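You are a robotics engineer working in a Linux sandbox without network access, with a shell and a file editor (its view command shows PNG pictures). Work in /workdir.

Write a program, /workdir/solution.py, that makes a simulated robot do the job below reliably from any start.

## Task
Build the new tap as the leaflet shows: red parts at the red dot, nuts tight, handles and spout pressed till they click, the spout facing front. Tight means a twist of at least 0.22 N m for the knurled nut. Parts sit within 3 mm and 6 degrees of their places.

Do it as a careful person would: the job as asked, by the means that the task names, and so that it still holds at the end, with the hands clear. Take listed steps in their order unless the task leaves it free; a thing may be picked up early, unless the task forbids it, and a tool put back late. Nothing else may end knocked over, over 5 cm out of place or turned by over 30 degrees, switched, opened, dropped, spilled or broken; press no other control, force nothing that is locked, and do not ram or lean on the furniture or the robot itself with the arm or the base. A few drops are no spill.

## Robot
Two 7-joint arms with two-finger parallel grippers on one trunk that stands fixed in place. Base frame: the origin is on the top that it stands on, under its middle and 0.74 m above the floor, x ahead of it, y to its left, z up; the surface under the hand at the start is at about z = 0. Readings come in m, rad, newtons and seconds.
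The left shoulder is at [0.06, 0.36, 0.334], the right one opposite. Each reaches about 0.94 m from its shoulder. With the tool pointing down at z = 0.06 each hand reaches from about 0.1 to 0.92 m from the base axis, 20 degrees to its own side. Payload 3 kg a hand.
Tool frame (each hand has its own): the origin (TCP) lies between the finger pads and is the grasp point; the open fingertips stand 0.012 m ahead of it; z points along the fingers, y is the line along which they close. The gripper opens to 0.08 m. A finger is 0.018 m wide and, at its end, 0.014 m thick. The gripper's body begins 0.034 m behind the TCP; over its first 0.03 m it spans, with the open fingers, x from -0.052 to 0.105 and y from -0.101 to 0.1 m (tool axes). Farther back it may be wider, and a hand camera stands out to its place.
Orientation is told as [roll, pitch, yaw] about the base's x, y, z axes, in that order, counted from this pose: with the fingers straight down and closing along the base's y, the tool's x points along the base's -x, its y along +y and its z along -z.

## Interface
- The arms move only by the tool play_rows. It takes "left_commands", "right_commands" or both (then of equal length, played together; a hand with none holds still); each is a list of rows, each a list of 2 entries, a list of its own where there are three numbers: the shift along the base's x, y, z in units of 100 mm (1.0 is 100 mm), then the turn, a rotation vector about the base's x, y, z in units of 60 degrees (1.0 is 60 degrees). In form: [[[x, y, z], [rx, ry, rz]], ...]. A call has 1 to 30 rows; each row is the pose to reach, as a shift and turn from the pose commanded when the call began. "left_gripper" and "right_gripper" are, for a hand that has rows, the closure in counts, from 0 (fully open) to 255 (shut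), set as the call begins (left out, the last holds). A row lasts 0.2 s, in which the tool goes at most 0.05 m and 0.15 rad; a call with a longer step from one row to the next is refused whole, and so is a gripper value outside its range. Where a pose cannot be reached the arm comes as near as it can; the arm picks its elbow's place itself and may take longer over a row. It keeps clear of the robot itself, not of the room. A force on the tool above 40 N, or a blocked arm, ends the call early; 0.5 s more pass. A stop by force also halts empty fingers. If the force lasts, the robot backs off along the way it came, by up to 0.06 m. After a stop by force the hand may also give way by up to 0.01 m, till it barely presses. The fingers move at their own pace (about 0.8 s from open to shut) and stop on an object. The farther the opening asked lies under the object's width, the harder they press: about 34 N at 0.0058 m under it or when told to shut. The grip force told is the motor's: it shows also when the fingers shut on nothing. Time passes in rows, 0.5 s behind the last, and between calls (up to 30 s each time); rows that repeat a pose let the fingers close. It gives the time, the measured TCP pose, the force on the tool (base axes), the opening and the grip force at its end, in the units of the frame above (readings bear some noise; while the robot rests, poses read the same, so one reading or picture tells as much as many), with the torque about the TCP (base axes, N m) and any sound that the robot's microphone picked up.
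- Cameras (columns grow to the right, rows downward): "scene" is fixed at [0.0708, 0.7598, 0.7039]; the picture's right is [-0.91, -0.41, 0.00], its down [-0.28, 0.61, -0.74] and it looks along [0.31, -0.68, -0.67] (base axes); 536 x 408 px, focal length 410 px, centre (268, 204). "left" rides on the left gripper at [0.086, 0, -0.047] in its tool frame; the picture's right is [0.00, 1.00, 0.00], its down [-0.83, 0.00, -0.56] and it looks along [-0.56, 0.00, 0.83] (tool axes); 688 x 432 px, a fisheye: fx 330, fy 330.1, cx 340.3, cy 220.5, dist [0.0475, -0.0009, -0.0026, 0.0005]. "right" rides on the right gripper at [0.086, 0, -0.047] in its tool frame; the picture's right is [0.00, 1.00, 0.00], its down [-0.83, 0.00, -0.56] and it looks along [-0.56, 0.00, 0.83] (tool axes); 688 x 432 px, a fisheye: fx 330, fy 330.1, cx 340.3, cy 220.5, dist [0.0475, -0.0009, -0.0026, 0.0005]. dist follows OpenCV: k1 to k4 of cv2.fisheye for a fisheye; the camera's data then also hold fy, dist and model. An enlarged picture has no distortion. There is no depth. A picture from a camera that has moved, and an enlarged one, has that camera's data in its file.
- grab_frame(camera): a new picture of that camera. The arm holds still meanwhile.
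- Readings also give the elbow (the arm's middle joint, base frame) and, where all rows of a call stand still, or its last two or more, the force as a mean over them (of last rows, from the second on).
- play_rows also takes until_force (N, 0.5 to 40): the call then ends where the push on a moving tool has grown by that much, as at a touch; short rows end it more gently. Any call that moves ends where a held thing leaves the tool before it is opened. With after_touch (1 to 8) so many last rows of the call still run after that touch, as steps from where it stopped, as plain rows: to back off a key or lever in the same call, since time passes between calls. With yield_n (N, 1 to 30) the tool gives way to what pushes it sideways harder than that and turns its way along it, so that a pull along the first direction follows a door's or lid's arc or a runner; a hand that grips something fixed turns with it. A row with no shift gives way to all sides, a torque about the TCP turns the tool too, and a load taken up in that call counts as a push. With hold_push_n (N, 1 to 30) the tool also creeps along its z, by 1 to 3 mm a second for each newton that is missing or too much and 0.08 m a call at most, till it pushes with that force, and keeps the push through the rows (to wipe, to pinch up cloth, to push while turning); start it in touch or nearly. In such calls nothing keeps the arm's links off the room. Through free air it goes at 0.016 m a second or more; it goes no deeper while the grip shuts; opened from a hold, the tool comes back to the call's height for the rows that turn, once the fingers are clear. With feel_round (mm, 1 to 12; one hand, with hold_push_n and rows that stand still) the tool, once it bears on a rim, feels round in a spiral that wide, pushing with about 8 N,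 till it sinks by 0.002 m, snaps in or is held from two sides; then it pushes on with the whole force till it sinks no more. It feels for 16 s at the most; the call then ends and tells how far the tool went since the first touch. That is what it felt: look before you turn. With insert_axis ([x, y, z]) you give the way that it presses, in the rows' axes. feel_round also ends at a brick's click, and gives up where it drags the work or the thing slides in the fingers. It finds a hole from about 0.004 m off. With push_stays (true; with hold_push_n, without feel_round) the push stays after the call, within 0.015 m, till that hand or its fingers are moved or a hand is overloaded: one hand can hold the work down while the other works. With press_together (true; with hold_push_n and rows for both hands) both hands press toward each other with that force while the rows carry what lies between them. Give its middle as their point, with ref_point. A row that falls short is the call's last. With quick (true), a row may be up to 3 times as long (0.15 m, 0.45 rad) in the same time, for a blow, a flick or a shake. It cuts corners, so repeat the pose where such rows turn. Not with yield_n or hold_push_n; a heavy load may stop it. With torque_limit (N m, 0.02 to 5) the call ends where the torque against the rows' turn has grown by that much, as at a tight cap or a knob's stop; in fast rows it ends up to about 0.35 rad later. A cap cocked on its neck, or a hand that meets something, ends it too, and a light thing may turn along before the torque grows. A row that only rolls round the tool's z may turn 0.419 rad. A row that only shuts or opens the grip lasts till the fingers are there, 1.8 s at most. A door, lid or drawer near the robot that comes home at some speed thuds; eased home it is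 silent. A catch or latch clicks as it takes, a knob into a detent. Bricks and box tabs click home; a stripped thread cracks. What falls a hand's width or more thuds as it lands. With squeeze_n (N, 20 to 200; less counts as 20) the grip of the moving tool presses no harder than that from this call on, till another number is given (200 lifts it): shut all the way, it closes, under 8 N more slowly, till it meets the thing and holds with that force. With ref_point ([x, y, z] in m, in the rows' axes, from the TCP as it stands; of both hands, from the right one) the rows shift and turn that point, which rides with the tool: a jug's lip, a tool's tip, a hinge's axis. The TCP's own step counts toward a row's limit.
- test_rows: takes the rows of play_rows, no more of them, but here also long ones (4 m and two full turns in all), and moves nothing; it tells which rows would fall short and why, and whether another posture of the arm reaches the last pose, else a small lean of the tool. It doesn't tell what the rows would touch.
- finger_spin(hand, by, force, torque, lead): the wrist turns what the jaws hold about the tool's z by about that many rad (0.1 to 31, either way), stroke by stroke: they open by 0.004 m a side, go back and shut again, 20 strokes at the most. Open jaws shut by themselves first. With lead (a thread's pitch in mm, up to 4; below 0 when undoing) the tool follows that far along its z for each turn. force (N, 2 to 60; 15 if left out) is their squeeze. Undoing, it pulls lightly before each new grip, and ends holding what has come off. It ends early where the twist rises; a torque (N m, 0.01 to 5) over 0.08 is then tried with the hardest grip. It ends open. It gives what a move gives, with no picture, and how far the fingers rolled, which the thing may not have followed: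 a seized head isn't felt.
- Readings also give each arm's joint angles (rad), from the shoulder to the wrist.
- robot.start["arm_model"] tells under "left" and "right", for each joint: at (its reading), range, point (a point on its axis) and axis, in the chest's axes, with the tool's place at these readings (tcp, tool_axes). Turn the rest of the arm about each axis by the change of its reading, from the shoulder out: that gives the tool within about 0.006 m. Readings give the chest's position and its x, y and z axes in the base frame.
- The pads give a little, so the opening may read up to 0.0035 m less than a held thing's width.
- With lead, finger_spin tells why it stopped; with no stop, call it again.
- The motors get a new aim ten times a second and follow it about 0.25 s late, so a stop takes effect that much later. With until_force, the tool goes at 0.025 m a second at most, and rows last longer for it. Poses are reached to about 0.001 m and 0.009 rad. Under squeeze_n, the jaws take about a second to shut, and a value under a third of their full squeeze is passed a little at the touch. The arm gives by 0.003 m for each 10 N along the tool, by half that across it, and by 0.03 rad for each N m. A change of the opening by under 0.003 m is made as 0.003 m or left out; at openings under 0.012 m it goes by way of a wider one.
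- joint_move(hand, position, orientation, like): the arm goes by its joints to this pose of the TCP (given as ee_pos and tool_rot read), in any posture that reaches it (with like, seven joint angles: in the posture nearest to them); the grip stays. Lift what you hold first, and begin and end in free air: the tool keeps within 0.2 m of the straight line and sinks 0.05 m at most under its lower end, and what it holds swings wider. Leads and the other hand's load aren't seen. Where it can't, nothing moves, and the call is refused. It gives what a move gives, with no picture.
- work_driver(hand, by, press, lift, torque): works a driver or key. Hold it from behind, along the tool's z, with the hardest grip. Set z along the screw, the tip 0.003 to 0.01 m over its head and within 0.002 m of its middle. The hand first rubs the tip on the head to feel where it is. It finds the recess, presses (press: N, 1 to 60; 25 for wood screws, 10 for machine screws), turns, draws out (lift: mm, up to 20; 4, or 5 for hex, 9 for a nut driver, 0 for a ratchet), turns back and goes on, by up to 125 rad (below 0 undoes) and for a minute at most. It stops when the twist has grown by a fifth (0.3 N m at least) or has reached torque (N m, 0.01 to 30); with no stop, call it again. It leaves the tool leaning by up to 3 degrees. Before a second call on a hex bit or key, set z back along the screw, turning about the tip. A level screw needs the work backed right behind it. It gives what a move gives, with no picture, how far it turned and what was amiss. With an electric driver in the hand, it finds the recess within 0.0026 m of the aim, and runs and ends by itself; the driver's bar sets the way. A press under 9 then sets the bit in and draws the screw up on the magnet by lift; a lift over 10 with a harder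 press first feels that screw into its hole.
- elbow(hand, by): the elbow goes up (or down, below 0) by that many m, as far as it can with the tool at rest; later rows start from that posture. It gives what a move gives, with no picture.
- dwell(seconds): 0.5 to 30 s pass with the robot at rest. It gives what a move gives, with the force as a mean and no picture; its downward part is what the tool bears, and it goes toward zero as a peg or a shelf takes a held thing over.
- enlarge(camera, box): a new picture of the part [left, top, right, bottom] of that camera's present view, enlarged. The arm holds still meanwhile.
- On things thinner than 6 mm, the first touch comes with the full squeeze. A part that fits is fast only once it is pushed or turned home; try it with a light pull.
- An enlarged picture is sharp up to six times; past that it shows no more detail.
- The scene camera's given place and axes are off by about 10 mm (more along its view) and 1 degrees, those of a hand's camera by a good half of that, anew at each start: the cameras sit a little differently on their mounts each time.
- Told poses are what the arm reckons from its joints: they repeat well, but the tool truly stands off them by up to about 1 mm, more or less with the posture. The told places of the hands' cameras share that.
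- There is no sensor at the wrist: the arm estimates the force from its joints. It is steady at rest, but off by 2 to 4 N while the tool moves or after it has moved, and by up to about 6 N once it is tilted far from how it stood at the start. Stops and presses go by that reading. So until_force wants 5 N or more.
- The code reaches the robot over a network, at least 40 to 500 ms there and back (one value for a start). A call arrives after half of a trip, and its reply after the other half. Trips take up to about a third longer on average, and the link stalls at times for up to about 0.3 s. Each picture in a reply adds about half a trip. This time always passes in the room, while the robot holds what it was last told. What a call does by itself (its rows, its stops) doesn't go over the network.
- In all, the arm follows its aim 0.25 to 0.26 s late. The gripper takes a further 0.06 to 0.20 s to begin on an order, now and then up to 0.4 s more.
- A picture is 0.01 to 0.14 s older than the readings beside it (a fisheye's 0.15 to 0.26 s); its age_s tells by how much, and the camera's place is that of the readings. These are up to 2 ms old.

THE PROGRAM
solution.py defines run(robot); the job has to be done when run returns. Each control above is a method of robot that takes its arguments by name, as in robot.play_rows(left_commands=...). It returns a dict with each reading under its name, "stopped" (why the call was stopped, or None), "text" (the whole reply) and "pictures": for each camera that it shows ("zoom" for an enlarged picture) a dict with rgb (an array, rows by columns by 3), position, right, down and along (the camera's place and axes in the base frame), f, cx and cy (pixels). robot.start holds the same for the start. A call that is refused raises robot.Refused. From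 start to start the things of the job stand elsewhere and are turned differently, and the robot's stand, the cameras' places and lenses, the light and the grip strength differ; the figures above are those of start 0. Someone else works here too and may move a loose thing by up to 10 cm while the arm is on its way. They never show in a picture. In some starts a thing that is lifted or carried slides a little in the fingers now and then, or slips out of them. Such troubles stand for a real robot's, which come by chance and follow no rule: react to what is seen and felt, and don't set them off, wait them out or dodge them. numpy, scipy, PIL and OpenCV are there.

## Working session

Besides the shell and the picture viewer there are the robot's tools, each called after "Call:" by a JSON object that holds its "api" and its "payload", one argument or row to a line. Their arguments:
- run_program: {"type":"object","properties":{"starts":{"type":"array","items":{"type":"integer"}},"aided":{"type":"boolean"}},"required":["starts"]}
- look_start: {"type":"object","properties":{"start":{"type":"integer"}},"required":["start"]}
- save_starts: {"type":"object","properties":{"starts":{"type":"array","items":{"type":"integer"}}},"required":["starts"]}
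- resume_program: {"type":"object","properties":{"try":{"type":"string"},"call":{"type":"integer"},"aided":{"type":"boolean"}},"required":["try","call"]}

Start 0 reads:
time_s: 0.0
left_ee_pos: [0.4795, 0.3729, 0.3308]
left_tool_rot: [0.0, 0.0, 0.0]
left_ft_force: [0.0, 0.0, 0.0]
left_torque: [0.0, 0.0, 0.0]
left_grip_width: 0.08
left_gripper_force: 0.0
left_joint angles: [-0.045, -0.386, 0.014, 2.478, 0.007, 1.049, -0.035]
left_elbow: [0.018, 0.3571, 0.658]
right_ee_pos: [0.5023, -0.1079, 0.3531]
right_tool_rot: [0.0, 0.0, 0.0]
right_ft_force: [0.0, 0.0, 0.0]
right_torque: [0.0, 0.0, 0.0]
right_grip_width: 0.08
right_gripper_force: 0.0
right_joint angles: [0.41, -0.131, 0.103, 2.164, 0.016, 1.107, 0.506]
right_elbow: [0.0931, -0.336, 0.658]
chest position: [0.0002, -0.0001, 0.3341]
chest axes: [[1.0, 0.0, 0.0], [0.0, 1.0, 0.0], [0.0, 0.0, 1.0]]
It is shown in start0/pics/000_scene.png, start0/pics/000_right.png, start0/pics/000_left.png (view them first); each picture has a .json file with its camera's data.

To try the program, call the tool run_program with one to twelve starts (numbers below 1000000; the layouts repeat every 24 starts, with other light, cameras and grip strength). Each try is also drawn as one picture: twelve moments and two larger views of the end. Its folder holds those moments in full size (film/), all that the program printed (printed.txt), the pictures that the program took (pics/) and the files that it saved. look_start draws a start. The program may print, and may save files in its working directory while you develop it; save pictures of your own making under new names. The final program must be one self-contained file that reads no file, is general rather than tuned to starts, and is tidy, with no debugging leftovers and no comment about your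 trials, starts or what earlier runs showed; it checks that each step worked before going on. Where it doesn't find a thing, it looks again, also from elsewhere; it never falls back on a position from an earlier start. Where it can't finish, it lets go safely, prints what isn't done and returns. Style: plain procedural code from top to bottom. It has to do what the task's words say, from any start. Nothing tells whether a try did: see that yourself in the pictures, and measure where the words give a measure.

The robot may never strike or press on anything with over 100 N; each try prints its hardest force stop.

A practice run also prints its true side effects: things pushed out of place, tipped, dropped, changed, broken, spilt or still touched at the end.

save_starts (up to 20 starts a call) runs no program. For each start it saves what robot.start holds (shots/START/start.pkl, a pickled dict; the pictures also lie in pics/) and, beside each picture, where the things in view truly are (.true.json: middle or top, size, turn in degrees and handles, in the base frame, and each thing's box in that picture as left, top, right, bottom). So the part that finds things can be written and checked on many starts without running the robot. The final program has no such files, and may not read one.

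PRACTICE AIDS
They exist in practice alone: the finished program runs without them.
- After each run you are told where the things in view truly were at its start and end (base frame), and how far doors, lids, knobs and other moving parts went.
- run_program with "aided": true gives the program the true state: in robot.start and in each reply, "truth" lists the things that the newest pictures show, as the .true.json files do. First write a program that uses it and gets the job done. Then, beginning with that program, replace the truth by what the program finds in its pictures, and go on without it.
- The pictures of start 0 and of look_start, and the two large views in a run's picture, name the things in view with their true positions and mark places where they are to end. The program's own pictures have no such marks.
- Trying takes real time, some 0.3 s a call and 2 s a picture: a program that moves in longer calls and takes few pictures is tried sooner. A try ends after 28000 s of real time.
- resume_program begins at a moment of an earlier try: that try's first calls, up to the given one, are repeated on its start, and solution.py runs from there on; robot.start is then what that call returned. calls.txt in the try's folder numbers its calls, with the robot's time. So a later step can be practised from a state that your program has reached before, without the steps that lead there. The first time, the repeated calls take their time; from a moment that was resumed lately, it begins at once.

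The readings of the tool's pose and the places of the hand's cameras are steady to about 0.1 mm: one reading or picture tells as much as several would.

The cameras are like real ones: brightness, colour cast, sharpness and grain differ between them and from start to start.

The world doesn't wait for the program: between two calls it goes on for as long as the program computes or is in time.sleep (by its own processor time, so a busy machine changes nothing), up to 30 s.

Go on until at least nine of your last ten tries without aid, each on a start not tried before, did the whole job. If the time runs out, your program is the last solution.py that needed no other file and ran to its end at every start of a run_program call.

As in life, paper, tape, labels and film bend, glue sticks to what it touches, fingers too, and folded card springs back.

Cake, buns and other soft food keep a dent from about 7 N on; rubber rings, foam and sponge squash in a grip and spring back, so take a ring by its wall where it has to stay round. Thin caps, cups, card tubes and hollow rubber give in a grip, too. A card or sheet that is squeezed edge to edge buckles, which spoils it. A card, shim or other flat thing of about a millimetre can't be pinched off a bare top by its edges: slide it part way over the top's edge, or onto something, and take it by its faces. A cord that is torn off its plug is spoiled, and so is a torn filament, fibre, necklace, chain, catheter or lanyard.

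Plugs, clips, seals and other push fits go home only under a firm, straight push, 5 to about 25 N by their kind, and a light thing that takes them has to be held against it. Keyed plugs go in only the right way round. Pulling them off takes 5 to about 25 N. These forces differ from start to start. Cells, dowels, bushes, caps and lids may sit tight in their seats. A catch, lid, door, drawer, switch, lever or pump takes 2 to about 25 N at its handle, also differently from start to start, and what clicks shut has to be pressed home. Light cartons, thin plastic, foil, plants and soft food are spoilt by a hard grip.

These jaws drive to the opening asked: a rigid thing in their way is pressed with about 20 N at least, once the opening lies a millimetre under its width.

```bash
cd /workdir; ls -laR . | head -50; cat start0/pics/*.json; nproc; free -g; python3 -c "import cv2, scipy, numpy, sys; print(cv2.__version__, scipy.__version__, numpy.__version__, sys.version)"; pip list 2>/dev/null
```

```text
.:
total 16
drwxr-xr-x  4 agent agent 4096 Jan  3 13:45 .
drwxr-xr-x 22 root  root  4096 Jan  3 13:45 ..
drwxr-xr-x  2 agent agent 4096 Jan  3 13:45 pics
drwxr-xr-x  3 agent agent 4096 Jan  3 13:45 start0

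./pics:
total 8
drwxr-xr-x 2 agent agent 4096 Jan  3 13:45 .
drwxr-xr-x 4 agent agent 4096 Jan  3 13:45 ..

./start0:
total 12
drwxr-xr-x 3 agent agent 4096 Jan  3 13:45 .
drwxr-xr-x 4 agent agent 4096 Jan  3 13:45 ..
drwxr-xr-x 2 agent agent 4096 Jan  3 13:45 pics

./start0/pics:
total 1008
drwxr-xr-x 2 agent agent   4096 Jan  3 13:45 .
drwxr-xr-x 3 agent agent   4096 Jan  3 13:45 ..
-rw-r--r-- 1 agent agent    271 Jan  1  1970 000_left.json
-rw-r--r-- 1 agent agent 356027 Jan  1  1970 000_left.png
-rw-r--r-- 1 agent agent    271 Jan  1  1970 000_right.json
-rw-r--r-- 1 agent agent 340102 Jan  1  1970 000_right.png
-rw-r--r-- 1 agent agent    197 Jan  1  1970 000_scene.json
-rw-r--r-- 1 agent agent 308409 Jan  1  1970 000_scene.png
{"position": [0.3931, 0.3726, 0.379], "right": [-0.0018, 1.0, 0.0006], "down": [0.8271, 0.0012, 0.5621], "along": [0.5621, 0.0016, -0.8271], "f": 330.0, "cx": 340.3, "cy": 220.5, "fy": 330.1, "dist": [0.0475, -0.0009, -0.0026, 0.0005], "model": "fisheye", "age_s": 0.176}{"position": [0.417, -0.1089, 0.4009], "right": [-0.001, 1.0, 0.0007], "down": [0.8269, 0.0004, 0.5623], "along": [0.5623, 0.0012, -0.8269], "f": 330.0, "cx": 340.3, "cy": 220.5, "fy": 330.1, "dist": [0.0475, -0.0009, -0.0026, 0.0005], "model": "fisheye", "age_s": 0.219}{"position": [0.0708, 0.7598, 0.7039], "right": [-0.91, -0.4146, 0.0], "down": [-0.2769, 0.6077, -0.7443], "along": [0.3086, -0.6773, -0.6678], "f": 410.1, "cx": 268.0, "cy": 204.0, "age_s": 0.075}2
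               total        used        free      shared  buff/cache   available
Mem:               3           0           3           0           0           3
Swap:              0           0           0
4.12.0 1.16.1 2.3.5 3.13.15 (main, Aug  5 2026, 12:25:43) [GCC 15.3.0]
```

View /workdir/start0/pics/000_scene.png

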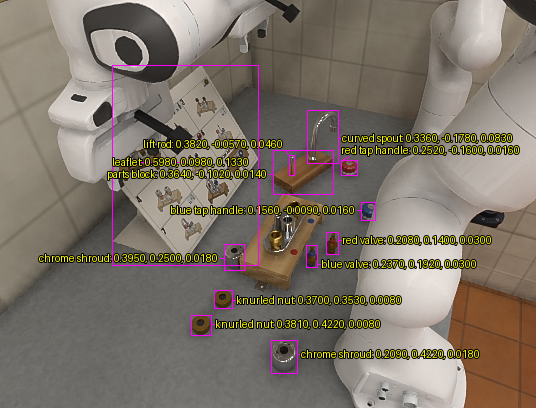

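View /workdir/start0/pics/000_right.png

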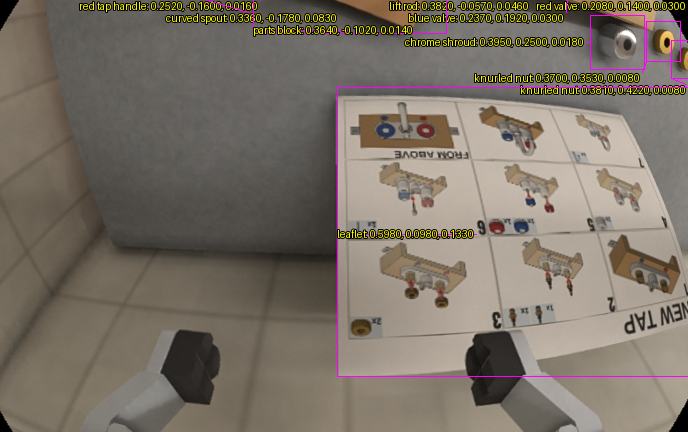

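View /workdir/start0/pics/000_left.png

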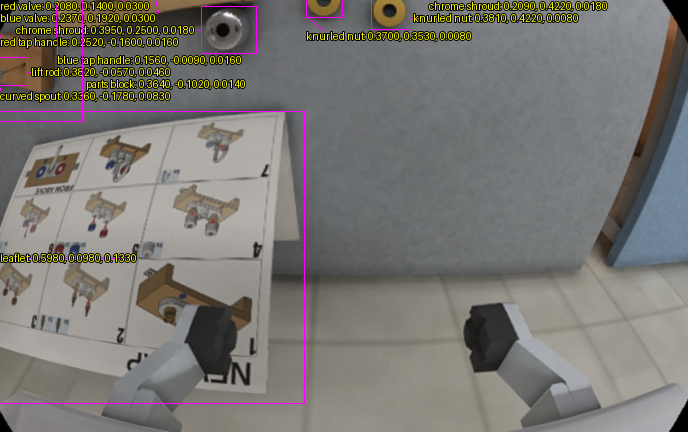

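Call:
{"api": "save_starts", "payload": {
  "starts": [0,1,2,3,4,5,6,7,8,9,10,11]
}}

```text
shots/0: start.pkl, pics/000_scene.true.json, pics/000_right.true.json, pics/000_left.true.json
shots/1: start.pkl, pics/000_scene.true.json, pics/000_right.true.json, pics/000_left.true.json
shots/2: start.pkl, pics/000_scene.true.json, pics/000_right.true.json, pics/000_left.true.json
shots/3: start.pkl, pics/000_scene.true.json, pics/000_right.true.json, pics/000_left.true.json
shots/4: start.pkl, pics/000_scene.true.json, pics/000_right.true.json, pics/000_left.true.json
shots/5: start.pkl, pics/000_scene.true.json, pics/000_right.true.json, pics/000_left.true.json
shots/6: start.pkl, pics/000_scene.true.json, pics/000_right.true.json, pics/000_left.true.json
shots/7: start.pkl, pics/000_scene.true.json, pics/000_right.true.json, pics/000_left.true.json
shots/8: start.pkl, pics/000_scene.true.json, pics/000_right.true.json, pics/000_left.true.json
shots/9: start.pkl, pics/000_scene.true.json, pics/000_right.true.json, pics/000_left.true.json
shots/10: start.pkl, pics/000_scene.true.json, pics/000_right.true.json, pics/000_left.true.json
shots/11: start.pkl, pics/000_scene.true.json, pics/000_right.true.json, pics/000_left.true.json
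```

Call:
{"api": "look_start", "payload": {
  "start": 1
}}

```text
time_s: 0.0
left_ee_pos: [0.5508, -0.1003, 0.3148]
left_tool_rot: [0.0, 0.0, -0.002]
left_ft_force: [0.0, 0.0, 0.0]
left_torque: [0.0, 0.0, 0.0]
left_grip_width: 0.0801
left_gripper_force: 0.0
left_joint angles: [0.693, 0.398, 0.073, 1.569, -0.03, 1.176, 0.77]
left_elbow: [0.2091, 0.229, 0.5931]
right_ee_pos: [0.3657, -0.5507, 0.3163]
right_tool_rot: [-0.002, 0.0, 0.0]
right_ft_force: [0.0, 0.0, 0.0]
right_torque: [0.0, 0.0, 0.0]
right_grip_width: 0.0801
right_gripper_force: 0.1
right_joint angles: [-0.611, -0.571, 0.052, 2.667, 0.031, 1.045, -0.581]
right_elbow: [-0.0212, -0.2979, 0.6441]
chest position: [-0.0001, 0.0, 0.3339]
chest axes: [[1.0, -0.0005, 0.0], [0.0005, 1.0, 0.0], [0.0, 0.0, 1.0]]
pictures: runs/002_start1/pics/000_scene.png, runs/002_start1/pics/000_right.png, runs/002_start1/pics/000_left.png
```

```bash
cd /workdir; ls shots/0 shots/0/pics; cat shots/0/pics/000_scene.true.json; python3 -c "
import pickle
d=pickle.load(open('shots/0/start.pkl','rb'))
for k,v in d.items():
    if k=='pictures':
        for kk,vv in v.items(): print(kk,{a:(b if a!='rgb' else b.shape) for a,b in vv.items()})
    else: print(k, repr(v))
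"
```

```text
shots/0:
pics
start.pkl

shots/0/pics:
000_left.json
000_left.png
000_left.true.json
000_right.json
000_right.png
000_right.true.json
000_scene.json
000_scene.png
000_scene.true.json
{"time_s": 0.0, "things": [{"name": "red valve", "centre": [0.208, 0.14, 0.03], "size": [0.025, 0.025, 0.06], "yaw": 165.0, "tilt": 0, "foot_top_z": [0.0, 0.06], "box": [326, 232, 338, 254]}, {"name": "chrome shroud", "centre": [0.395, 0.25, 0.018], "size": [0.045, 0.045, 0.036], "yaw": -153.0, "tilt": 0, "foot_top_z": [0.0, 0.036], "box": [224, 244, 244, 270]}, {"name": "blue valve", "centre": [0.237, 0.192, 0.03], "size": [0.025, 0.025, 0.06], "yaw": -108.0, "tilt": 0, "foot_top_z": [0.0, 0.06], "box": [306, 245, 317, 267]}, {"name": "chrome shroud", "centre": [0.209, 0.422, 0.018], "size": [0.045, 0.045, 0.036], "yaw": -114.0, "tilt": 0, "foot_top_z": [0.0, 0.036], "box": [271, 340, 297, 373]}, {"name": "lift rod", "centre": [0.382, -0.057, 0.046], "size": [0.014, 0.014, 0.08], "yaw": -110.0, "tilt": 3, "foot_top_z": [0.006, 0.087], "box": [289, 155, 294, 175]}, {"name": "knurled nut", "centre": [0.37, 0.353, 0.008], "size": [0.036, 0.036, 0.015], "yaw": -95.0, "tilt": 0, "foot_top_z": [0.0, 0.015], "box": [214, 290, 232, 308]}, {"name": "red tap handle", "centre": [0.252, -0.16, 0.016], "size": [0.043, 0.043, 0.031], "yaw": -104.0, "tilt": 0, "foot_top_z": [0.0, 0.031], "box": [341, 160, 357, 175]}, {"name": "knurled nut", "centre": [0.381, 0.422, 0.008], "size": [0.036, 0.036, 0.015], "yaw": 7.0, "tilt": 0, "foot_top_z": [0.0, 0.015], "box": [191, 315, 211, 335]}, {"name": "blue tap handle", "centre": [0.156, -0.009, 0.016], "size": [0.043, 0.043, 0.031], "yaw": -76.0, "tilt": 0, "foot_top_z": [0.0, 0.031], "box": [361, 202, 375, 220]}, {"name": "curved spout", "centre":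 [0.336, -0.178, 0.083], "size": [0.028, 0.11, 0.159], "yaw": -20.0, "tilt": 4, "foot_top_z": [0.0, 0.166], "box": [307, 110, 338, 163]}, {"name": "leaflet", "centre": [0.598, 0.098, 0.133], "size": [0.42, 0.193, 0.265], "yaw": -88.0, "tilt": 0, "foot_top_z": [0.0, 0.265], "box": [112, 65, 258, 265]}, {"name": "parts block", "centre": [0.364, -0.102, 0.014], "size": [0.17, 0.07, 0.028], "yaw": -110.0, "tilt": 0, "foot_top_z": [0.0, 0.028], "box": [273, 150, 333, 194]}]}stopped None
text 'time_s: 0.0\nleft_ee_pos: [0.4795, 0.3729, 0.3308]\nleft_tool_rot: [0.0, 0.0, 0.0]\nleft_ft_force: [0.0, 0.0, 0.0]\nleft_torque: [0.0, 0.0, 0.0]\nleft_grip_width: 0.08\nleft_gripper_force: 0.0\nleft_joint angles: [-0.045, -0.386, 0.014, 2.478, 0.007, 1.049, -0.035]\nleft_elbow: [0.018, 0.3571, 0.658]\nright_ee_pos: [0.5023, -0.1079, 0.3531]\nright_tool_rot: [0.0, 0.0, 0.0]\nright_ft_force: [0.0, 0.0, 0.0]\nright_torque: [0.0, 0.0, 0.0]\nright_grip_width: 0.08\nright_gripper_force: 0.0\nright_joint angles: [0.41, -0.131, 0.103, 2.164, 0.016, 1.107, 0.506]\nright_elbow: [0.0931, -0.336, 0.658]\nchest position: [0.0002, -0.0001, 0.3341]\nchest axes: [[1.0, 0.0, 0.0], [0.0, 1.0, 0.0], [0.0, 0.0, 1.0]]'
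time_s 0.0
left_ee_pos [0.4795, 0.3729, 0.3308]
left_tool_rot [0.0, 0.0, 0.0]
left_ft_force [0.0, 0.0, 0.0]
left_torque [0.0, 0.0, 0.0]
left_grip_width 0.08
left_gripper_force 0.0
left_joint angles [-0.045, -0.386, 0.014, 2.478, 0.007, 1.049, -0.035]
left_elbow [0.018, 0.3571, 0.658]
right_ee_pos [0.5023, -0.1079, 0.3531]
right_tool_rot [0.0, 0.0, 0.0]
right_ft_force [0.0, 0.0, 0.0]
right_torque [0.0, 0.0, 0.0]
right_grip_width 0.08
right_gripper_force 0.0
right_joint angles [0.41, -0.131, 0.103, 2.164, 0.016, 1.107, 0.506]
right_elbow [0.0931, -0.336, 0.658]
chest position [0.0002, -0.0001, 0.3341]
chest axes [[1.0, 0.0, 0.0], [0.0, 1.0, 0.0], [0.0, 0.0, 1.0]]
scene {'position': array([0.0708, 0.7598, 0.7039]), 'right': array([-0.91  , -0.4146,  0.    ]), 'down': array([-0.2769,  0.6077, -0.7443]), 'along': array([ 0.3086, -0.6773, -0.6678]), 'f': 410.1, 'cx': 268.0, 'cy': 204.0, 'age_s': 0.075, 'rgb': (408, 536, 3)}
right {'position': array([ 0.417 , -0.1089,  0.4009]), 'right': array([-1.e-03,  1.e+00,  7.e-04]), 'down': array([8.269e-01, 4.000e-04, 5.623e-01]), 'along': array([ 0.5623,  0.0012, -0.8269]), 'f': 330.0, 'cx': 340.3, 'cy': 220.5, 'fy': 330.1, 'dist': array([ 0.0475, -0.0009, -0.0026,  0.0005]), 'model': 'fisheye', 'age_s': 0.219, 'rgb': (432, 688, 3)}
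left {'position': array([0.3931, 0.3726, 0.379 ]), 'right': array([-1.8e-03,  1.0e+00,  6.0e-04]), 'down': array([0.8271, 0.0012, 0.5621]), 'along': array([ 0.5621,  0.0016, -0.8271]), 'f': 330.0, 'cx': 340.3, 'cy': 220.5, 'fy': 330.1, 'dist': array([ 0.0475, -0.0009, -0.0026,  0.0005]), 'model': 'fisheye', 'age_s': 0.176, 'rgb': (432, 688, 3)}
arm_model {'left': {'at': [-0.0459, -0.38537, 0.01414, 2.47837, 0.00611, 1.04842, -0.0356], 'range': [[-2.86234, 2.86234], [-1.72788, 1.72788], [-2.86234, 2.86234], [0.10472, 3.03687], [-2.86234, 2.86234], [-0.57596, 3.12414], [-3.64774, 2.07694]], 'point': [[0.06, 0.36, 0.0], [0.06, 0.36, 0.0], [-0.0587, 0.3545, 0.2929], [0.0178, 0.3569, 0.3239], [0.3915, 0.3698, 0.2038], [0.3915, 0.3698, 0.2038], [0.4795, 0.373, 0.0968]], 'axis': [[0.0, 0.0, -1.0], [-0.046, 0.9989, 0.0], [0.3755, 0.0173, -0.9267], [-0.0329, 0.9994, 0.0053], [-0.8661, -0.0312, 0.4988], [-0.036, 0.9994, -0.0001], [-0.0001, 0.0001, 1.0]], 'slides': [False, False, False, False, False, False, False], 'tcp': [0.4795, 0.373, -0.0032], 'tool_axes': [[-1.0, -0.0004, -0.0001], [-0.0004, 1.0, -0.0001], [0.0001, -0.0001, -1.0]]}, 'right': {'at': [0.41085, -0.13142, 0.10315, 2.16491, 0.01518, 1.10724, 0.50632], 'range': [[-2.86234, 2.86234], [-1.72788, 1.72788], [-2.86234, 2.86234], [0.10472, 3.03687], [-2.86234, 2.86234], [-0.57596, 3.12414], [-3.64774, 2.07694]], 'point': [[0.06, -0.36, 0.0], [0.06, -0.36, 0.0], [0.022, -0.3765, 0.3133], [0.0932, -0.3363, 0.3241], [0.4253, -0.1507, 0.2262], [0.4253, -0.1507, 0.2262], [0.5023, -0.108, 0.1193]], 'axis': [[0.0, 0.0, 1.0], [-0.3994, 0.9168, 0.0], [-0.1202, -0.0523, 0.9914], [-0.4908, 0.8712, -0.0135], [0.7824, 0.4338, -0.4469], [-0.4849, 0.8746, 0.0001], [0.0001, 0.0002, -1.0]], 'slides': [False, False, False, False, False, False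, False], 'tcp': [0.5023, -0.108, 0.0193], 'tool_axes': [[-1.0, 0.0001, -0.0001], [0.0001, 1.0, 0.0002], [0.0001, 0.0002, -1.0]]}}
```

Call:
{"api": "save_starts", "payload": {
  "starts": [12,13,14,15,16,17,18,19,20,21,22,23]
}}

```text
shots/12: start.pkl, pics/000_scene.true.json, pics/000_right.true.json, pics/000_left.true.json
shots/13: start.pkl, pics/000_scene.true.json, pics/000_right.true.json, pics/000_left.true.json
shots/14: start.pkl, pics/000_scene.true.json, pics/000_right.true.json, pics/000_left.true.json
shots/15: start.pkl, pics/000_scene.true.json, pics/000_right.true.json, pics/000_left.true.json
shots/16: start.pkl, pics/000_scene.true.json, pics/000_right.true.json, pics/000_left.true.json
shots/17: start.pkl, pics/000_scene.true.json, pics/000_right.true.json, pics/000_left.true.json
shots/18: start.pkl, pics/000_scene.true.json, pics/000_right.true.json, pics/000_left.true.json
shots/19: start.pkl, pics/000_scene.true.json, pics/000_right.true.json, pics/000_left.true.json
shots/20: start.pkl, pics/000_scene.true.json, pics/000_right.true.json, pics/000_left.true.json
shots/21: start.pkl, pics/000_scene.true.json, pics/000_right.true.json, pics/000_left.true.json
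shots/22: start.pkl, pics/000_scene.true.json, pics/000_right.true.json, pics/000_left.true.json
shots/23: start.pkl, pics/000_scene.true.json, pics/000_right.true.json, pics/000_left.true.json
```

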